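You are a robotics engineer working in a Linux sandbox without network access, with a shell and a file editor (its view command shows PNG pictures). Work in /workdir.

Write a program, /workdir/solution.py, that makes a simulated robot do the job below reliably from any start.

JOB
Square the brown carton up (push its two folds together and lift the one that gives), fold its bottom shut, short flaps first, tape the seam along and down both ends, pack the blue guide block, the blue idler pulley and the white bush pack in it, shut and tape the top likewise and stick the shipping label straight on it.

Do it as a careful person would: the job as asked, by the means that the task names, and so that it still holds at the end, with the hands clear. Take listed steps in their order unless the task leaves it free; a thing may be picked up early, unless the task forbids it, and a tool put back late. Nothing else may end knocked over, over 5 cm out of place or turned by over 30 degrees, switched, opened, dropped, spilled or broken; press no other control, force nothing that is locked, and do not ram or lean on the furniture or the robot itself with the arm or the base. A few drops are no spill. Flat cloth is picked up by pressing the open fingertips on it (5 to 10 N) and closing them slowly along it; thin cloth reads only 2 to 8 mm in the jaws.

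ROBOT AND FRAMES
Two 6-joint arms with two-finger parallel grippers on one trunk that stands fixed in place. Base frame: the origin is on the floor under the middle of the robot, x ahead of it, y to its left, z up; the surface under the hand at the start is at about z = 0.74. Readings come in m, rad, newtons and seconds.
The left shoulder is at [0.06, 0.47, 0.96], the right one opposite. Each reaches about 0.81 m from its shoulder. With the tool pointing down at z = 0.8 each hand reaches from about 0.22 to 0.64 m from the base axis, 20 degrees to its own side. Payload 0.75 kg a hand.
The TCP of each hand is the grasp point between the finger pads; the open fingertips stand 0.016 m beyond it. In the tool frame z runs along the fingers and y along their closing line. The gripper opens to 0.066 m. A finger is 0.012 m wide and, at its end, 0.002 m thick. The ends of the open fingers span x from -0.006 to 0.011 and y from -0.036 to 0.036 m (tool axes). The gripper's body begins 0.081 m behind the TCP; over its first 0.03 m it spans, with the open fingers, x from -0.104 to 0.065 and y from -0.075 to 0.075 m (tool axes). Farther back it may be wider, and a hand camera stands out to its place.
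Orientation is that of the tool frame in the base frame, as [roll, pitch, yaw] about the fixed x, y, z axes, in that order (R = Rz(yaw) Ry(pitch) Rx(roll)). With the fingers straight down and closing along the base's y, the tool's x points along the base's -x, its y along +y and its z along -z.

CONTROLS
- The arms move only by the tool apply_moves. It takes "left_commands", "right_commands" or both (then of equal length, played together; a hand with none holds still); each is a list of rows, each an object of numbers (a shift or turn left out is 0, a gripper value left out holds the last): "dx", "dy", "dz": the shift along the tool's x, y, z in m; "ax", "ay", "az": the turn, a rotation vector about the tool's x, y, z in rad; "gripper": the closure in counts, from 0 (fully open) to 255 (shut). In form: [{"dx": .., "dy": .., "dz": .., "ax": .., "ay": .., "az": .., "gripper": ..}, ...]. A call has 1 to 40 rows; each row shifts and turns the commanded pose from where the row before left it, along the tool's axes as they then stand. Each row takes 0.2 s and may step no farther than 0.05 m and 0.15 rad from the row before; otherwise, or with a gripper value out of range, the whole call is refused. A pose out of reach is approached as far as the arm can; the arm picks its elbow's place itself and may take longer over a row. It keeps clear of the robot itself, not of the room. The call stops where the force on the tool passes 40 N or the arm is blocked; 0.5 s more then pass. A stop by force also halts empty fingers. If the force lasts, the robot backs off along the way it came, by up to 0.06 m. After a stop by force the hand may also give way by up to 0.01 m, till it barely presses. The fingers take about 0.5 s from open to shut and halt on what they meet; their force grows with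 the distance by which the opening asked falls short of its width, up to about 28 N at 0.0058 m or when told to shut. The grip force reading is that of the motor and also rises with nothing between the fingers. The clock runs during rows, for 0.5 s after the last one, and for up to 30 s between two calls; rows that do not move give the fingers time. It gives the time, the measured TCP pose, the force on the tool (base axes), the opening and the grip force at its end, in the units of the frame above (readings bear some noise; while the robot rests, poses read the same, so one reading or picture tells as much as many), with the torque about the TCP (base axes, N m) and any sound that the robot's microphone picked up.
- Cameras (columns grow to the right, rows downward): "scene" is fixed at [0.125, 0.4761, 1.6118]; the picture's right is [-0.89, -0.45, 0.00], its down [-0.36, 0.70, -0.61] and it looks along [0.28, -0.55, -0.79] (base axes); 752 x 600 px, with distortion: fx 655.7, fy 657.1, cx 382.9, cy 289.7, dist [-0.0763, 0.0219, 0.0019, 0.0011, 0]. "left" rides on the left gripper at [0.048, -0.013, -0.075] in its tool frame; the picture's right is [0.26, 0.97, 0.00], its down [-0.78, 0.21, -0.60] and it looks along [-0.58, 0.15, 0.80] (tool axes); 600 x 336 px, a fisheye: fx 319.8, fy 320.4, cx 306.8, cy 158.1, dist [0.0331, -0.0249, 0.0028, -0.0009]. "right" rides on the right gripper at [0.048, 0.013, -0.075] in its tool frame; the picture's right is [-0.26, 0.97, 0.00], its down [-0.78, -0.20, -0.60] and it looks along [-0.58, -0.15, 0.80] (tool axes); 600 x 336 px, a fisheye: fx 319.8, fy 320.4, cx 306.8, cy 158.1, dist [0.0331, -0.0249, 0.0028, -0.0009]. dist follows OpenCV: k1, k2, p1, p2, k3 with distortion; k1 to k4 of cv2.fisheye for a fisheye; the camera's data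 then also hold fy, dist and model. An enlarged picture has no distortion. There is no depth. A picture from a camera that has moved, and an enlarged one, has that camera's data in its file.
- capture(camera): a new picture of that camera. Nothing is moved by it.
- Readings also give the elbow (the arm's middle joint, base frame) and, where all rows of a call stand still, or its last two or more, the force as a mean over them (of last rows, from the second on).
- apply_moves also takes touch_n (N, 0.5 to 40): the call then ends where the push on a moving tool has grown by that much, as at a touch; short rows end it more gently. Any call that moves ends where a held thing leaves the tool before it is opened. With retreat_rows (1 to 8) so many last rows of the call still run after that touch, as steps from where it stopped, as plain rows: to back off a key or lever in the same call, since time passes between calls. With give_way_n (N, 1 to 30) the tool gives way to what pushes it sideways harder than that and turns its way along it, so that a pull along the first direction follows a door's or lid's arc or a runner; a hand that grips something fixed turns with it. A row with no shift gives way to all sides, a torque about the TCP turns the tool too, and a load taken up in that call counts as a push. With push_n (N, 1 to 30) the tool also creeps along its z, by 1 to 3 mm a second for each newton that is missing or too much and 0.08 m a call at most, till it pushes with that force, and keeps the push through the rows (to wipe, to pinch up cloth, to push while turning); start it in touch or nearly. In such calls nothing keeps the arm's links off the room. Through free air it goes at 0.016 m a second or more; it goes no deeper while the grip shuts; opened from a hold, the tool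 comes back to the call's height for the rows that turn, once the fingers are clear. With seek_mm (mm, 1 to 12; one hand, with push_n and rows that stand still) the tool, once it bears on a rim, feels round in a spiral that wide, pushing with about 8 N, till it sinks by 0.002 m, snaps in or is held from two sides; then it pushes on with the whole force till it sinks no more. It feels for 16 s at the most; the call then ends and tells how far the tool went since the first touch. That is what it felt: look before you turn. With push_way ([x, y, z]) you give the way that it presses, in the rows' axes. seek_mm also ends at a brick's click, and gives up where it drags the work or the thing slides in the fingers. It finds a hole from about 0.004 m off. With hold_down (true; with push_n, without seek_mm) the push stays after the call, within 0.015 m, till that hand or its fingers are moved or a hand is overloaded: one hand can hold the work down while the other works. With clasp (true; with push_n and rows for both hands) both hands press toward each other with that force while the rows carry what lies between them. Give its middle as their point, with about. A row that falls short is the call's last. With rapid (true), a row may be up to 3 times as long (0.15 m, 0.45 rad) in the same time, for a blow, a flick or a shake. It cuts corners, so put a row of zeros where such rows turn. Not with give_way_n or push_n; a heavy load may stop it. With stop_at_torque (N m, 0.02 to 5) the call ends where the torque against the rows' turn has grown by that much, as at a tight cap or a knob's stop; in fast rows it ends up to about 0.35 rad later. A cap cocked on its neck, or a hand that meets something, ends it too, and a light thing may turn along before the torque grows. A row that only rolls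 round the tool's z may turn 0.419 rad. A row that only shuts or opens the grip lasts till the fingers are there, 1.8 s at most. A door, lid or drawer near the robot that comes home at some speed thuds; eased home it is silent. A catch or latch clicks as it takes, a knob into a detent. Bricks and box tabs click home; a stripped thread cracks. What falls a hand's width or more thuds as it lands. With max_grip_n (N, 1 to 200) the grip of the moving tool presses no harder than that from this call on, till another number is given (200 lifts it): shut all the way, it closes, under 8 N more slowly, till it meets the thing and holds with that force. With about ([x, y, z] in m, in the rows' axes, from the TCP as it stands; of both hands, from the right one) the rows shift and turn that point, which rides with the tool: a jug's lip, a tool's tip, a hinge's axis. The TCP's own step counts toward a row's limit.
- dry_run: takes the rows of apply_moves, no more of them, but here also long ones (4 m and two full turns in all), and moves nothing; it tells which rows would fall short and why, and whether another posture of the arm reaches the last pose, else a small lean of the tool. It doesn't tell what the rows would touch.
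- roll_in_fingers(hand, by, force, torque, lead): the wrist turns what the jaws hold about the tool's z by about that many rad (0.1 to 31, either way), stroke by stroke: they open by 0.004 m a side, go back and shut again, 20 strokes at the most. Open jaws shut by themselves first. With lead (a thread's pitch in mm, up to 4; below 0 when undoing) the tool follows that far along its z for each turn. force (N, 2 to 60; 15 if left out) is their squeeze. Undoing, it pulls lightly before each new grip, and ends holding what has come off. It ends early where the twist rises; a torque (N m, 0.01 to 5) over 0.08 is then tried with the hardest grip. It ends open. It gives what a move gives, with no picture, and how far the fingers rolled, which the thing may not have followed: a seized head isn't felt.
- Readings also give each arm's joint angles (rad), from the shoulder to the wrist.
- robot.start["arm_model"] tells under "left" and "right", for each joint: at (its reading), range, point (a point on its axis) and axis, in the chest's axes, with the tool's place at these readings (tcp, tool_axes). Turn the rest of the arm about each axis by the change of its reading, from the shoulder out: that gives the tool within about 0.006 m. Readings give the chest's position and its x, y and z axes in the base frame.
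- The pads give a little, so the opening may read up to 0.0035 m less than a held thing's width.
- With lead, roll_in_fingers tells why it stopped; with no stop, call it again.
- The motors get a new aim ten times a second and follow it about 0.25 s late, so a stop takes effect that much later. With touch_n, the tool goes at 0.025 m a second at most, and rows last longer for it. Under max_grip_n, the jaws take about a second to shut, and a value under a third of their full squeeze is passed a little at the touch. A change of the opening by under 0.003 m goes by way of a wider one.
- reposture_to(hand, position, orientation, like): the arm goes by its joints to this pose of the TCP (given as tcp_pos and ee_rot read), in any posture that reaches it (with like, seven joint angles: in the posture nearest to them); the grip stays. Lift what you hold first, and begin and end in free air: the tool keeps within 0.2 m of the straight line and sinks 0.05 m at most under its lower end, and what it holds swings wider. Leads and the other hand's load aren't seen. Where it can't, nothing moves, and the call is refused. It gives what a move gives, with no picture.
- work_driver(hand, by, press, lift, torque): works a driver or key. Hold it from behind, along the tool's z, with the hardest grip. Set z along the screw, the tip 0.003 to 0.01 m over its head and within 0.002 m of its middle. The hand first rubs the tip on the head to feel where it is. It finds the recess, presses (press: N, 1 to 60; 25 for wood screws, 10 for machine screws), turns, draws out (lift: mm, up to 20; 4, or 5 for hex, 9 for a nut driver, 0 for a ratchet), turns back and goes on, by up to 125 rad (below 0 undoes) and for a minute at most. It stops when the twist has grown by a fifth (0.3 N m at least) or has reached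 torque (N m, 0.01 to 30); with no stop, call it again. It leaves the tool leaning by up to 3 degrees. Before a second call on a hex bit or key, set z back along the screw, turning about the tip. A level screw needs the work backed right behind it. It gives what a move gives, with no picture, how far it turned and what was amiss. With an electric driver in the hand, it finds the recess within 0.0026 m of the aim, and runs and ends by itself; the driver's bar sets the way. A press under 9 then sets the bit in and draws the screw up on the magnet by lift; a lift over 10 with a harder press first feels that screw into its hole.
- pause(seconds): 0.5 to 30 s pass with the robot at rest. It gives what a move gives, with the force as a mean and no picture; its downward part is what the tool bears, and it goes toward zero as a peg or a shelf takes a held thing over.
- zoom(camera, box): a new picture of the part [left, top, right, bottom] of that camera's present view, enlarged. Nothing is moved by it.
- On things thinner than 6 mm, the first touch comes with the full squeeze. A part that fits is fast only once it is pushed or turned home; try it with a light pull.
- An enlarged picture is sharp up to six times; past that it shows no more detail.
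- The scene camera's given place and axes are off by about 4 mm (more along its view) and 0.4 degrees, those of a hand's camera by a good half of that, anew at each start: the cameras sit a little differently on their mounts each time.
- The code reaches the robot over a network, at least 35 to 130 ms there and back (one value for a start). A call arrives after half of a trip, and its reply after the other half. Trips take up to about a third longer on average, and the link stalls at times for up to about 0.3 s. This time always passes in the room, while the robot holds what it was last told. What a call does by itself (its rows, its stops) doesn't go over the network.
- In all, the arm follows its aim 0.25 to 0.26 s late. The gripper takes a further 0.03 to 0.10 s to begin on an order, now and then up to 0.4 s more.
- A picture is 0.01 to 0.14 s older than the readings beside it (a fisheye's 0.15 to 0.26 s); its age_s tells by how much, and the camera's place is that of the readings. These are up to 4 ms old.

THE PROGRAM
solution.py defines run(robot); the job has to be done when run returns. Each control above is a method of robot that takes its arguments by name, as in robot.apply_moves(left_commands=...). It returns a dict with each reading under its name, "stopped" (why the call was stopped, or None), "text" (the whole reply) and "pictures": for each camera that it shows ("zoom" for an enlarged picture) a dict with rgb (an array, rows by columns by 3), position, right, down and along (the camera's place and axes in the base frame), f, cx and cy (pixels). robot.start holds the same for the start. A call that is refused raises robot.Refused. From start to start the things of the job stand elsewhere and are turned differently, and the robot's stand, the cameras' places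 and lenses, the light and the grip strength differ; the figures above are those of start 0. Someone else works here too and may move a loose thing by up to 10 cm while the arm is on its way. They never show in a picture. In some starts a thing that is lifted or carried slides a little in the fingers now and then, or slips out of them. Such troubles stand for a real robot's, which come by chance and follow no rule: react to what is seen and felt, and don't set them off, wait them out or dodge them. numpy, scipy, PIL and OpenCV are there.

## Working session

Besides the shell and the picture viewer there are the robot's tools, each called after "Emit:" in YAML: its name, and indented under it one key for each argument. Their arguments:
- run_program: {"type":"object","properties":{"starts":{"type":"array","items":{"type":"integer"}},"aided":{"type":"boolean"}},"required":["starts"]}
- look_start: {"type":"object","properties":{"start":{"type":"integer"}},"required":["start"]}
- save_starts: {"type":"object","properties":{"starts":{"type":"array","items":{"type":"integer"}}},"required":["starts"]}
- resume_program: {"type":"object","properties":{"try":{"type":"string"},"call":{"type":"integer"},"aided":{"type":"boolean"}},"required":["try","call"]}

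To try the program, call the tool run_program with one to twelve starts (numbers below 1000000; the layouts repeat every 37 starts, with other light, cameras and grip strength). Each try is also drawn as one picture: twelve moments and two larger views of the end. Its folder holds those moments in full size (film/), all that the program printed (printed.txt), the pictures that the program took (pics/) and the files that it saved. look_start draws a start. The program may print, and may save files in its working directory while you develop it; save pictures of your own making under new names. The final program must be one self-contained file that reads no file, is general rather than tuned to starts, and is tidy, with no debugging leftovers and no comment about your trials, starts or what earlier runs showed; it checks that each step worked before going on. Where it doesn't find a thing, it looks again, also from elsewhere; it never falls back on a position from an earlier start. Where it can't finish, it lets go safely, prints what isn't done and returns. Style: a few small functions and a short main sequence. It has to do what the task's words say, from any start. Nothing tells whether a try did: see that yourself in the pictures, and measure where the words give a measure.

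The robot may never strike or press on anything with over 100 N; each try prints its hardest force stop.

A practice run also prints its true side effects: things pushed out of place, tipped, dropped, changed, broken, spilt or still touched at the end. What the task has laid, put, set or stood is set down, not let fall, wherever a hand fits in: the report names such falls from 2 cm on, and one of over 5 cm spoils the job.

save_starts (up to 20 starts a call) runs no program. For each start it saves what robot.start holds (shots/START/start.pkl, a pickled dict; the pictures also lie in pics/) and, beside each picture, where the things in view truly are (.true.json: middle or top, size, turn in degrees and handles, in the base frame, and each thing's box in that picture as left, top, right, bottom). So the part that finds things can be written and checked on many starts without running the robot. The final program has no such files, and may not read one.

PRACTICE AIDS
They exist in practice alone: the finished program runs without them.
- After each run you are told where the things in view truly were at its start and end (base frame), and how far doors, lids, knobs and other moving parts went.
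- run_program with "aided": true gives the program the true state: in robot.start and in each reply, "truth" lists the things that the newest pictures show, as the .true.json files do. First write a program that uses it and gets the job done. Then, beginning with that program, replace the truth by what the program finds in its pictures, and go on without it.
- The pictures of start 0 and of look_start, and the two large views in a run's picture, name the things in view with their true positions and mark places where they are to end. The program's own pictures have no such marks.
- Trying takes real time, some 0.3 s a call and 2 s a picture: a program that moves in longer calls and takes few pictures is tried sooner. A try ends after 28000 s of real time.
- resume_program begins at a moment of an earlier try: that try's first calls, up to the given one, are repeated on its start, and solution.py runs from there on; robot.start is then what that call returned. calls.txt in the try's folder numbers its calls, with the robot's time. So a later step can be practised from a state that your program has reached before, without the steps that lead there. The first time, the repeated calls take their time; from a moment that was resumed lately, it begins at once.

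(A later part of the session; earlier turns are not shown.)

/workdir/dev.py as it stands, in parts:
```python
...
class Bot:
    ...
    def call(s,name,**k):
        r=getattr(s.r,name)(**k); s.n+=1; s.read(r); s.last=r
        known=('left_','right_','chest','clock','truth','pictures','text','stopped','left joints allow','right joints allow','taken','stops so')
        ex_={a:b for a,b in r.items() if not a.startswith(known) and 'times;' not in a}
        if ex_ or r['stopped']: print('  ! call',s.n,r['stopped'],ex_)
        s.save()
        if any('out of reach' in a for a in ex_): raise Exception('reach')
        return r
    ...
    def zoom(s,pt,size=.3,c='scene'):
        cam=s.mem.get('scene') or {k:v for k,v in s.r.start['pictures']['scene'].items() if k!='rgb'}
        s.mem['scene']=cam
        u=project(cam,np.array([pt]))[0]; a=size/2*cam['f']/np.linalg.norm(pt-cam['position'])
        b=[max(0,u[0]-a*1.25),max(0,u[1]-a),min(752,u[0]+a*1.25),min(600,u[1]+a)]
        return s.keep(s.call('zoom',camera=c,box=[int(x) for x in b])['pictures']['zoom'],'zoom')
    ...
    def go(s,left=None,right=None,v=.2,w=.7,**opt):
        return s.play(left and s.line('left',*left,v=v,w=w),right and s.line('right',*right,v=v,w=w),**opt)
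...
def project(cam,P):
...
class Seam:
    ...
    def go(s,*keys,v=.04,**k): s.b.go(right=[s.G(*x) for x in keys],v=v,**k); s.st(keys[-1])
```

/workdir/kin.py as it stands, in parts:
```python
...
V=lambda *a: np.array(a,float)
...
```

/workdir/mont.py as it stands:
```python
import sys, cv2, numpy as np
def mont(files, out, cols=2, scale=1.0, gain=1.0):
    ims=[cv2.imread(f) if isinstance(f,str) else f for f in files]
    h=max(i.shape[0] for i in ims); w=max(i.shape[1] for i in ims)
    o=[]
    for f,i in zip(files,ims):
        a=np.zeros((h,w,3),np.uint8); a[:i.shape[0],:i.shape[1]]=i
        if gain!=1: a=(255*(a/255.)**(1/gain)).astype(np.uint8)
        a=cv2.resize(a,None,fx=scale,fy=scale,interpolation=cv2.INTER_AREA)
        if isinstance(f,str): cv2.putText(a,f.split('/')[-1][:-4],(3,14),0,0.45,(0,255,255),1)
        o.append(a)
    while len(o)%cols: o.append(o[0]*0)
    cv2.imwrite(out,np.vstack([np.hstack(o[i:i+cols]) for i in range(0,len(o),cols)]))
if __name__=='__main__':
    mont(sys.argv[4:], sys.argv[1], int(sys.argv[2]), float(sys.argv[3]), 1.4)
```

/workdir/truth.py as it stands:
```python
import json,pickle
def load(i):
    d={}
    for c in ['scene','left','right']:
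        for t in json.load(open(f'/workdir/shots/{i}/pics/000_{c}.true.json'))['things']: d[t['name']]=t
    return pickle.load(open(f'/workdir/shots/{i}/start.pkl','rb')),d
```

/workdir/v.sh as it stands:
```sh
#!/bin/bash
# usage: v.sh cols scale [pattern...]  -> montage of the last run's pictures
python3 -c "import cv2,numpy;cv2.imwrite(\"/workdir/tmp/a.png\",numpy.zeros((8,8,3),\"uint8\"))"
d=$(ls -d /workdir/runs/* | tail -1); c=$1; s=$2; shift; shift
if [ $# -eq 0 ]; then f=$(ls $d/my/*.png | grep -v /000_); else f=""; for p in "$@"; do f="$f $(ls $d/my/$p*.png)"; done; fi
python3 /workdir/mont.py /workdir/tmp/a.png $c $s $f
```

Emit:
resume_program:
  try: "044_start14"
  call: 179
  aided: true

```text
start 14: the program ran to its end; ended at 347 s after 17 calls; force stops 0; side effects: carton back bottom is still touched; tape gun is still touched; picture: runs/046_start14/film.png
truly, at the start (base frame, m): brown carton middle [0.42, -0.065, 0.742], turned -90.0 degrees; blue guide block middle [0.345, 0.125, 0.754], turned -87.0 degrees; brown carton inside top [0.375, -0.065, 0.828], turned -90.0 degrees; blue idler pulley middle [0.286, 0.278, 0.753], turned -169.0 degrees; white bush pack middle [0.446, 0.267, 0.755], turned -21.0 degrees; shipping label middle [0.535, 0.17, 0.815], turned -90.0 degrees; brown carton left bottom flap middle [0.33, -0.03, 0.749], turned to 0.0 degrees (shut 90.0, open 0.0); brown carton front bottom flap middle [0.326, -0.065, 0.742], turned to 0.0 degrees (shut 90.0, open 0.0); brown carton left wall middle [0.42, -0.03, 0.749], turned to 2.0 degrees (shut 90.0, open 0.0); brown carton back bottom flap middle [0.326, -0.235, 0.752], turned to 0.0 degrees (shut 90.0, open 0.0); label feeder middle [0.561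, 0.17, 0.777], turned -90.0 degrees; brown carton back wall middle [0.42, -0.235, 0.752], turned to 178.0 degrees (shut 90.0, open 0.0); brown carton left top flap middle [0.51, -0.03, 0.749], turned to 0.0 degrees (shut 90.0, open 0.0); brown carton front top flap middle [0.514, -0.065, 0.742], turned to 0.0 degrees (shut 90.0, open 0.0); brown carton back top flap middle [0.514, -0.235, 0.752], turned to 0.0 degrees (shut 90.0, open 0.0)
truly, at the end (base frame, m): brown carton inside top [0.385, -0.136, 0.921], turned -44.0 degrees; blue idler pulley middle [0.286, 0.278, 0.753], turned -169.0 degrees; white bush pack middle [0.446, 0.267, 0.755], turned -21.0 degrees; shipping label middle [0.535, 0.17, 0.815], turned -90.0 degrees; brown carton back bottom flap middle [0.42, -0.109, 0.927], turned to 90.2 degrees (shut 90.0, open 0.0); red tape gun middle [0.195, -0.051, 1.025], turned -45.0 degrees; brown carton back wall middle [0.45, -0.078, 0.876], turned to 92.3 degrees (shut 90.0, open 0.0); brown carton left bottom flap middle [0.33, -0.084, 0.923], turned to 89.9 degrees (shut 90.0, open 0.0); brown carton right bottom flap middle [0.445, -0.192, 0.923], turned to 89.9 degrees (shut 90.0, open 0.0); brown carton front bottom flap middle [0.355, -0.167, 0.927], turned to 90.0 degrees (shut 90.0, open 0.0); brown carton left wall middle [0.3, -0.053, 0.876], turned to 87.7 degrees (shut 90.0, open 0.0); brown carton back top flap middle [0.451, -0.078, 0.783], turned to -1.3 degrees (shut 90.0, open 0.0); brown carton left top flap middle [0.3, -0.053, 0.786], turned to -0.0 degrees (shut 90.0, open 0.0); brown carton front top flap middle [0.325, -0.197, 0.783], turned to 1.0 degrees (shut 90.0, open 0.0); label feeder middle [0.561, 0.17, 0.777], turned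 -90.0 degrees; leaflet middle [0.829, -0.17, 0.873], turned -90.0 degrees
truly, parts that move: brown carton left bottom flap turns from 90 (shut) to 0 (open) degrees: 0 at the start, 0 to 89.9 on the way, 89.9 at the end; brown carton front bottom flap turns from 90 (shut) to 0 (open) degrees: 0 at the start, 0 to 90.1 on the way, 90 at the end; brown carton left wall turns from 90 (shut) to 0 (open) degrees: 2 at the start, 2 to 87.7 on the way, 87.7 at the end; brown carton back bottom flap turns from 90 (shut) to 0 (open) degrees: 0 at the start, 0 to 90.2 on the way, 90.2 at the end; brown carton back wall turns from 90 (shut) to 0 (open) degrees: 178 at the start, 92.3 to 178 on the way, 92.3 at the end; brown carton left top flap turns from 90 (shut) to 0 (open) degrees: 0 at the start, 0 to 0 on the way, -0 at the end; brown carton front top flap turns from 90 (shut) to 0 (open) degrees: 0 at the start, 0 to 1.1 on the way, 1 at the end; brown carton back top flap turns from 90 (shut) to 0 (open) degrees: 0 at the start, -1.4 to 0 on the way, -1.3 at the end
[180]  t=327.4 | l [ 0.423 -0.09   0.938] e[ 6 -5 20] f[ 2 -2 13] o0.0 || C[0.324, -0.198, 0.876] y-44 t90 bb=90 bt=-1 fb=90 ft=1 lb=89 lw=87 rb=89 rw=87
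[181] (0.143, -0.045, 45, (-7, 0)) roller [136  -6 -54] a46 f [ 5 -4 -3] o21.7  [0.324, -0.198, 0.876] [90, 90, 1, -1]
[182] (0.143, -0.045, 35, (-7, 0)) roller [136  -5 -53] a38 f [-2  3 -4] o21.7  [0.324, -0.198, 0.876] [90, 90, 1, -1]
[183] (0.143, -0.045, 25, (-7, 0)) roller [137  -6 -55] a29 f [-1  3 -4] o21.7  [0.324, -0.198, 0.876] [90, 90, 1, -1]
[184] (0.143, -0.045, 15, (-7, 0)) roller [138  -8 -56] a19 f [-1  3 -4] o21.7  [0.324, -0.198, 0.876] [90, 90, 1, -1]
[187] (0.143, -0.045, 25, (-3, 0)) roller [138  -2 -56] a25 f [ 4 -3 -5] o21.7  [0.324, -0.198, 0.876] [90, 90, 1, -1]
[188] (0.143, -0.045, 35, (-3, 0)) roller [141  -1 -56] a36 f [ 5 -4 -5] o21.7  [0.324, -0.198, 0.876] [90, 90, 1, -1]
[189] (0.143, -0.045, 45, (-3, 0)) roller [141  -1 -55] a45 f [ 5 -4 -5] o21.7  [0.324, -0.198, 0.876] [90, 90, 1, -1]
[190] (0.143, -0.045, 55, (-3, 0)) roller [139  -1 -52] a55 f [ 3 -4 -5] o21.7  [0.324, -0.198, 0.876] [90, 90, 1, -1]
[191] (0.143, -0.045, 65, (-3, 0)) roller [147   0 -49] a66 f [ 5 -4 -4] o21.7  [0.324, -0.198, 0.876] [90, 90, 1, -1]
[193] (0.17, -0.045, 65) roller [172   3 -44] a66 f [-3  3 -5] o21.7  [0.324, -0.198, 0.876] [90, 90, 1, -1]
  ! call 195 None {'heard': 'snap'}
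[195] (0.18, -0.045, 65) roller [183  72 -49] a65 f [ 3 -2 -5] o21.7  [0.324, -0.198, 0.876] [90, 90, 1, -1]
```

```bash
cd /workdir && ./v.sh 3 .55
```

```text
(no output)
```

View /workdir/tmp/a.png

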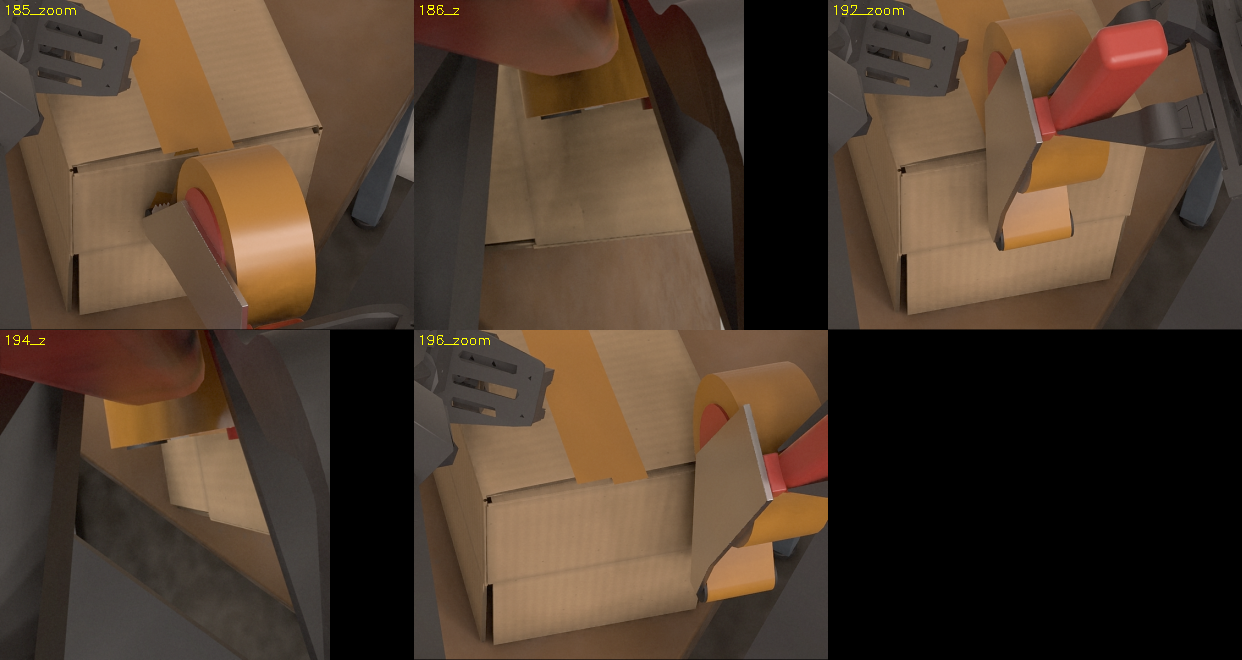

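```bash
cd /workdir && cat > solution.py <<'E'
import sys; sys.path.insert(0,'/workdir')
from dev import *
def run(robot):
    b=Bot(robot,('046_start14',181))
    top=V(.386,-.137,.9285); d=V(-.722,.692,0); S=Seam(b,top,d); e=S.e; S.lat=.006
    def look(x=0): b.zoom(top+d*x,.22)
    for z,a,F in ((-.045,35,12),(-.045,35,17),(-.01,35,10),(-.01,35,17),(-.01,20,17),(-.01,10,17)):
        S.go((.143,z,a,(-F,0))); h=b.last.get('heard')
        if h or b.call('pause',seconds=.5).get('heard'): break
    S.go((.143,-.05,a,(-F,0)))
    look(.13)
    for a in range(a+10,70,10):
        S.go((.143,-.05,a,(-8,0)))
        if 'snap' in b.last.get('heard',''): break
    S.go((.17,-.045,a))
    S.lat=.07; S.go((.18,-.045,a)); look(.13)
E
python3 mock.py 046_start14 181
```

```text
mock ok
```

Emit:
resume_program:
  try: "046_start14"
  call: 181
  aided: true

```text
start 14: the program ran to its end; ended at 349 s after 15 calls; force stops 0; side effects: carton back bottom is still touched; tape gun is still touched; picture: runs/047_start14/film.png
truly, at the start (base frame, m): brown carton middle [0.42, -0.065, 0.742], turned -90.0 degrees; blue guide block middle [0.345, 0.125, 0.754], turned -87.0 degrees; brown carton inside top [0.375, -0.065, 0.828], turned -90.0 degrees; blue idler pulley middle [0.286, 0.278, 0.753], turned -169.0 degrees; white bush pack middle [0.446, 0.267, 0.755], turned -21.0 degrees; shipping label middle [0.535, 0.17, 0.815], turned -90.0 degrees; brown carton left bottom flap middle [0.33, -0.03, 0.749], turned to 0.0 degrees (shut 90.0, open 0.0); brown carton front bottom flap middle [0.326, -0.065, 0.742], turned to 0.0 degrees (shut 90.0, open 0.0); brown carton left wall middle [0.42, -0.03, 0.749], turned to 2.0 degrees (shut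 90.0, open 0.0); brown carton back bottom flap middle [0.326, -0.235, 0.752], turned to 0.0 degrees (shut 90.0, open 0.0); label feeder middle [0.561, 0.17, 0.777], turned -90.0 degrees; brown carton back wall middle [0.42, -0.235, 0.752], turned to 178.0 degrees (shut 90.0, open 0.0); brown carton left top flap middle [0.51, -0.03, 0.749], turned to 0.0 degrees (shut 90.0, open 0.0); brown carton front top flap middle [0.514, -0.065, 0.742], turned to 0.0 degrees (shut 90.0, open 0.0); brown carton back top flap middle [0.514, -0.235, 0.752], turned to 0.0 degrees (shut 90.0, open 0.0)
truly, at the end (base frame, m): brown carton inside top [0.385, -0.136, 0.921], turned -44.0 degrees; blue idler pulley middle [0.286, 0.278, 0.753], turned -169.0 degrees; white bush pack middle [0.446, 0.267, 0.755], turned -21.0 degrees; shipping label middle [0.535, 0.17, 0.815], turned -90.0 degrees; brown carton back bottom flap middle [0.42, -0.109, 0.927], turned to 90.2 degrees (shut 90.0, open 0.0); red tape gun middle [0.197, -0.051, 1.022], turned -44.0 degrees; brown carton back wall middle [0.451, -0.078, 0.876], turned to 92.3 degrees (shut 90.0, open 0.0); brown carton left bottom flap middle [0.33, -0.084, 0.923], turned to 89.9 degrees (shut 90.0, open 0.0); brown carton front bottom flap middle [0.355, -0.167, 0.927], turned to 90.0 degrees (shut 90.0, open 0.0); brown carton left wall middle [0.301, -0.053, 0.876], turned to 87.7 degrees (shut 90.0, open 0.0); brown carton back top flap middle [0.451, -0.078, 0.783], turned to -1.3 degrees (shut 90.0, open 0.0); brown carton left top flap middle [0.301, -0.053, 0.786], turned to -0.0 degrees (shut 90.0, open 0.0); label feeder middle [0.561, 0.17, 0.777], turned -90.0 degrees; leaflet middle [0.829, -0.17, 0.873],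 turned -90.0 degrees
truly, parts that move: brown carton left bottom flap turns from 90 (shut) to 0 (open) degrees: 0 at the start, 0 to 89.9 on the way, 89.9 at the end; brown carton front bottom flap turns from 90 (shut) to 0 (open) degrees: 0 at the start, 0 to 90.1 on the way, 90 at the end; brown carton left wall turns from 90 (shut) to 0 (open) degrees: 2 at the start, 2 to 87.7 on the way, 87.7 at the end; brown carton back bottom flap turns from 90 (shut) to 0 (open) degrees: 0 at the start, 0 to 90.2 on the way, 90.2 at the end; brown carton back wall turns from 90 (shut) to 0 (open) degrees: 178 at the start, 92.3 to 178 on the way, 92.3 at the end; brown carton left top flap turns from 90 (shut) to 0 (open) degrees: 0 at the start, 0 to 0 on the way, -0 at the end; brown carton front top flap turns from 90 (shut) to 0 (open) degrees: 0 at the start, 0 to 1.1 on the way, 1 at the end; brown carton back top flap turns from 90 (shut) to 0 (open) degrees: 0 at the start, -1.4 to 0 on the way, -1.3 at the end
[182] (0.143, -0.045, 35, (-12, 0)) roller [136  -8 -59] a41 f [ 1  2 -4] o22.0  [0.324, -0.198, 0.876] [90, 90, 1, -1]
[184] (0.143, -0.045, 35, (-17, 0)) roller [135  -7 -66] a43 f [ 8 -2 -4] o22.6  [0.324, -0.198, 0.876] [90, 90, 1, -1]
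[186] (0.143, -0.01, 35, (-10, 0)) roller [136   2 -38] a42 f [ 1 -2 -7] o22.9  [0.324, -0.198, 0.876] [90, 90, 1, -1]
  ! call 188 None {'heard': 'rip'}
[188] (0.143, -0.01, 35, (-17, 0)) roller [136  -5 -37] a43 f [ 9 -3 -4] o22.9  [0.324, -0.198, 0.876] [90, 90, 1, -1]
[189] (0.143, -0.05, 35, (-17, 0)) roller [134  -9 -65] a44 f [ 4  0 -2] o22.9  [0.324, -0.198, 0.876] [90, 90, 1, -1]
[191] (0.143, -0.05, 45, (-8, 0)) roller [138   3 -66] a49 f [ 5 -5 -6] o22.6  [0.324, -0.198, 0.876] [90, 90, 1, -1]
[192] (0.143, -0.05, 55, (-8, 0)) roller [148   4 -61] a60 f [ 7 -3 -2] o22.6  [0.324, -0.198, 0.876] [90, 90, 1, -1]
[193] (0.143, -0.05, 65, (-8, 0)) roller [156   4 -53] a71 f [ 8 -2  0] o22.6  [0.324, -0.198, 0.876] [90, 90, 1, -1]
[194] (0.17, -0.045, 65) roller [174   7 -46] a67 f [-3  3 -5] o22.0  [0.324, -0.198, 0.876] [90, 90, 1, -1]
  ! call 195 None {'heard': 'snap'}
[195] (0.18, -0.045, 65) roller [187  69 -52] a67 f [ 4 -3 -4] o22.0  [0.324, -0.198, 0.876] [90, 90, 1, -1]
```

```bash
cd /workdir && ./v.sh 3 .55
```

```text
(no output)
```

View /workdir/tmp/a.png

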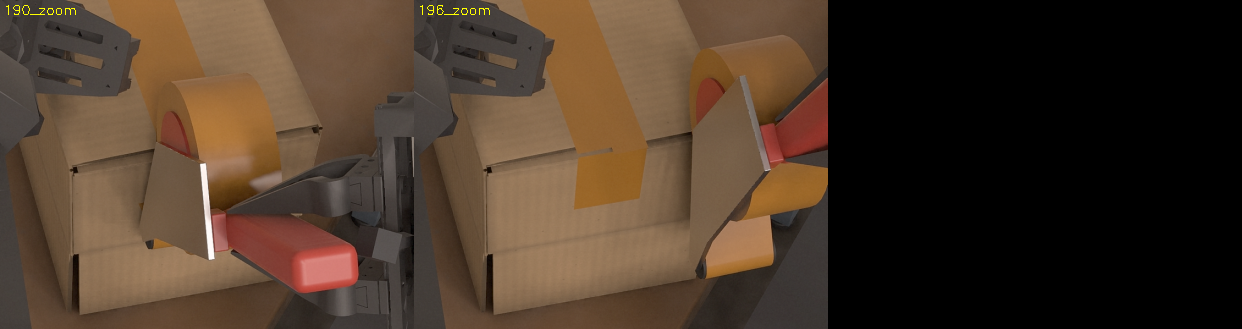

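```bash
cd /workdir
cat tmp/plan.py; python3 tmp/plan.py
```

```text
import sys; sys.path.insert(0,'/workdir')
from dev import *
from truth import load
from mont import mont
ims=[]
S=250
def px(p): p=np.atleast_2d(p); return np.int32(np.c_[(.5-p[:,1])*S,(.95-p[:,0])*S])
for i in range(37):
    s,T=load(i); im=np.full((int(.92*S),int(1.35*S),3),255,np.uint8)
    def rect(c,sz,yaw,col):
        P=np.array([[1,1,0],[1,-1,0],[-1,-1,0],[-1,1,0]])*V(sz[0],sz[1],0)/2@Rz(yaw*D).T+c; cv2.fillPoly(im,[px(P)],col)
    for x in (.2,.4,.6): cv2.line(im,tuple(px(V(x,.5))[0].tolist()),tuple(px(V(x,-.9))[0].tolist()),(220,220,220))
    for y in (.2,0,-.2,-.4,-.6): cv2.line(im,tuple(px(V(0,y))[0].tolist()),tuple(px(V(1,y))[0].tolist()),(220,220,220) if y else (150,150,150))
    c=T.get('brown carton') or ({'yaw':T['brown carton inside']['yaw'],'centre':V(*T['brown carton inside']['top'])+Rz(T['brown carton inside']['yaw']*D)@V(0,.045,0)} if 'brown carton inside' in T else None)
    if c: rect(V(*c['centre'])+Rz(c['yaw']*D)@V(.085,0,0),(.41,.271),c['yaw'],(90,140,190))
    for k,col in (('red tape gun',(0,0,255)),('leaflet',(150,150,150)),('label feeder',(60,60,60)),('shipping label',(0,200,200)),('blue guide block',(255,0,0)),('blue idler pulley',(255,150,0)),('white bush pack',(0,180,0))):
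        if k in T: rect(V(*T[k]['centre']),T[k]['size'],T[k]['yaw'],col)
    for h in SIDE: cv2.circle(im,tuple(px(shoulder(h))[0].tolist()),6,(0,0,0),-1)
    cv2.putText(im,str(i),(3,16),0,.6,(0,0,0)); cv2.rectangle(im,(0,0),(im.shape[1]-1,im.shape[0]-1),(0,0,0)); ims.append(im)
    if i<2: print(T.get('leaflet'))
mont(ims,'tmp/a.png',6)
None
None
```

View /workdir/tmp/a.png

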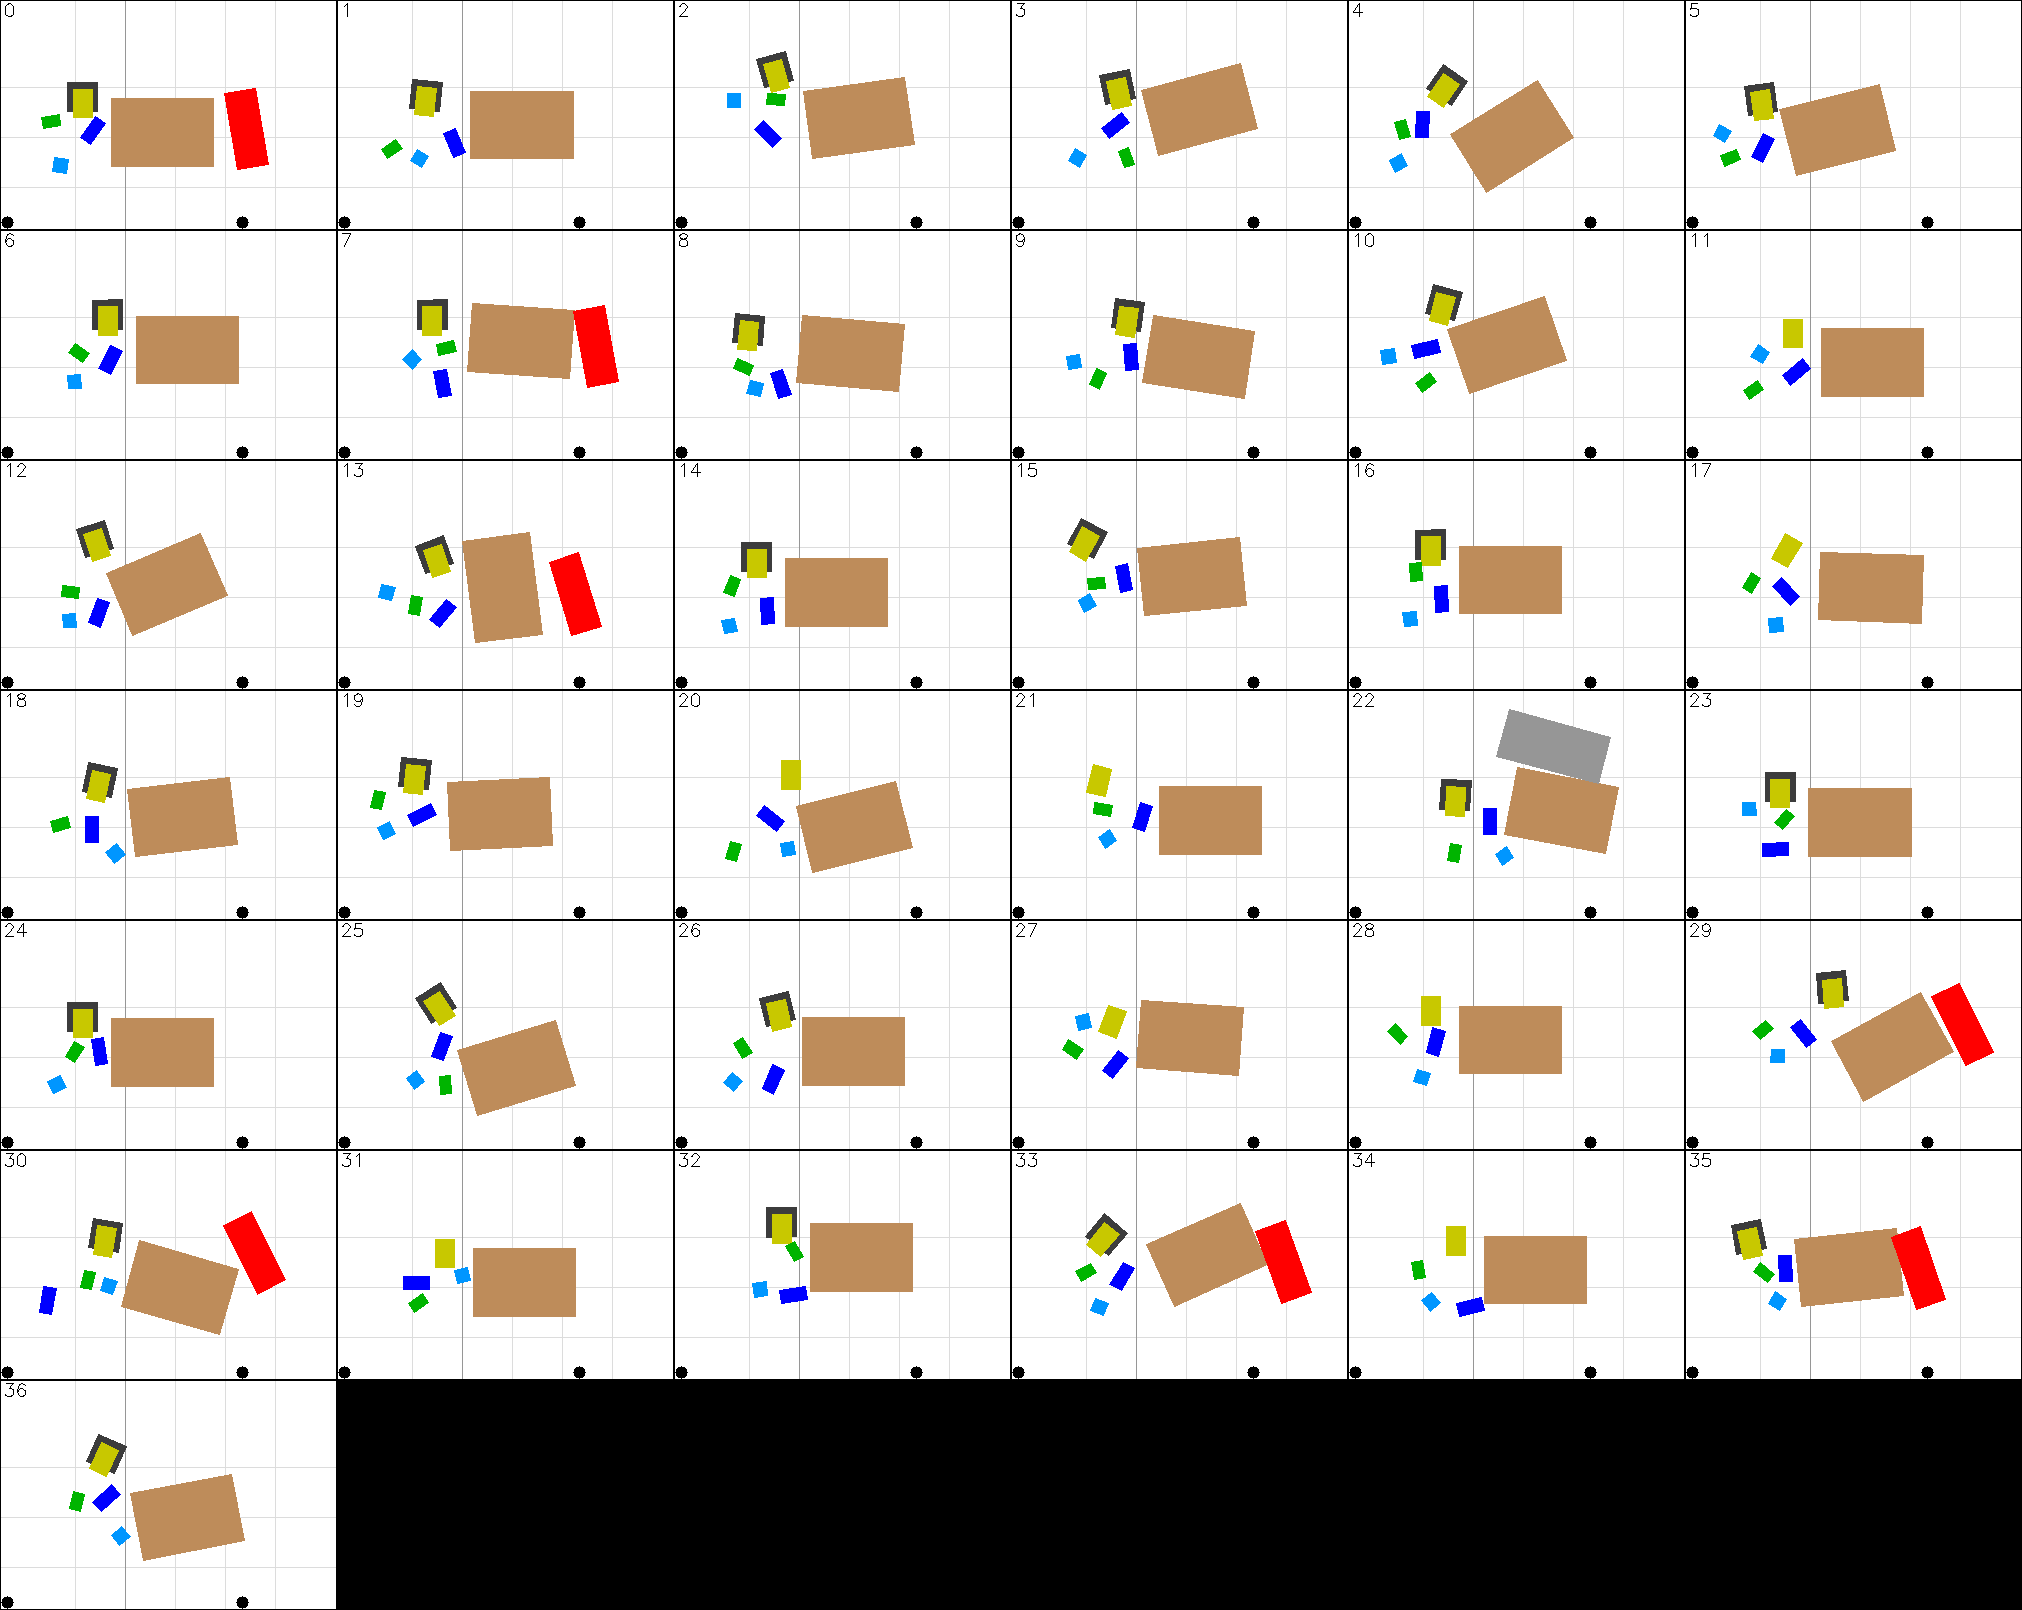

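```bash
cd /workdir && cat > tmp/rect.py <<'E'
import sys; sys.path.insert(0,'/workdir')
from dev import *
from truth import load
from mont import mont
ims=[];S=200
xs=np.arange(.95,.05,-1/S); ys=np.arange(.65,-1,-1/S)
P=np.stack([*np.meshgrid(xs,ys,indexing='ij'),np.full((len(xs),len(ys)),.74)],-1)
for i in range(37):
    s,T=load(i); c=s['pictures']['scene']; u=project(c,P).astype('f4')
    im=cv2.remap(c['rgb'][:,:,::-1].copy(),u[...,0],u[...,1],1)
    for x in (.2,.3,.6): y=int((.95-x)*S); im[y,::4]=(0,255,255)
    for y in (0,-.5): im[::4,int((.65-y)*S)]=(0,255,255)
    cv2.putText(im,str(i),(3,16),0,.6,(255,255,255)); ims.append(im)
mont(ims[1:],'tmp/a.png',6,1,1.4)
E
python3 tmp/rect.py
```

```text
(no output)
```

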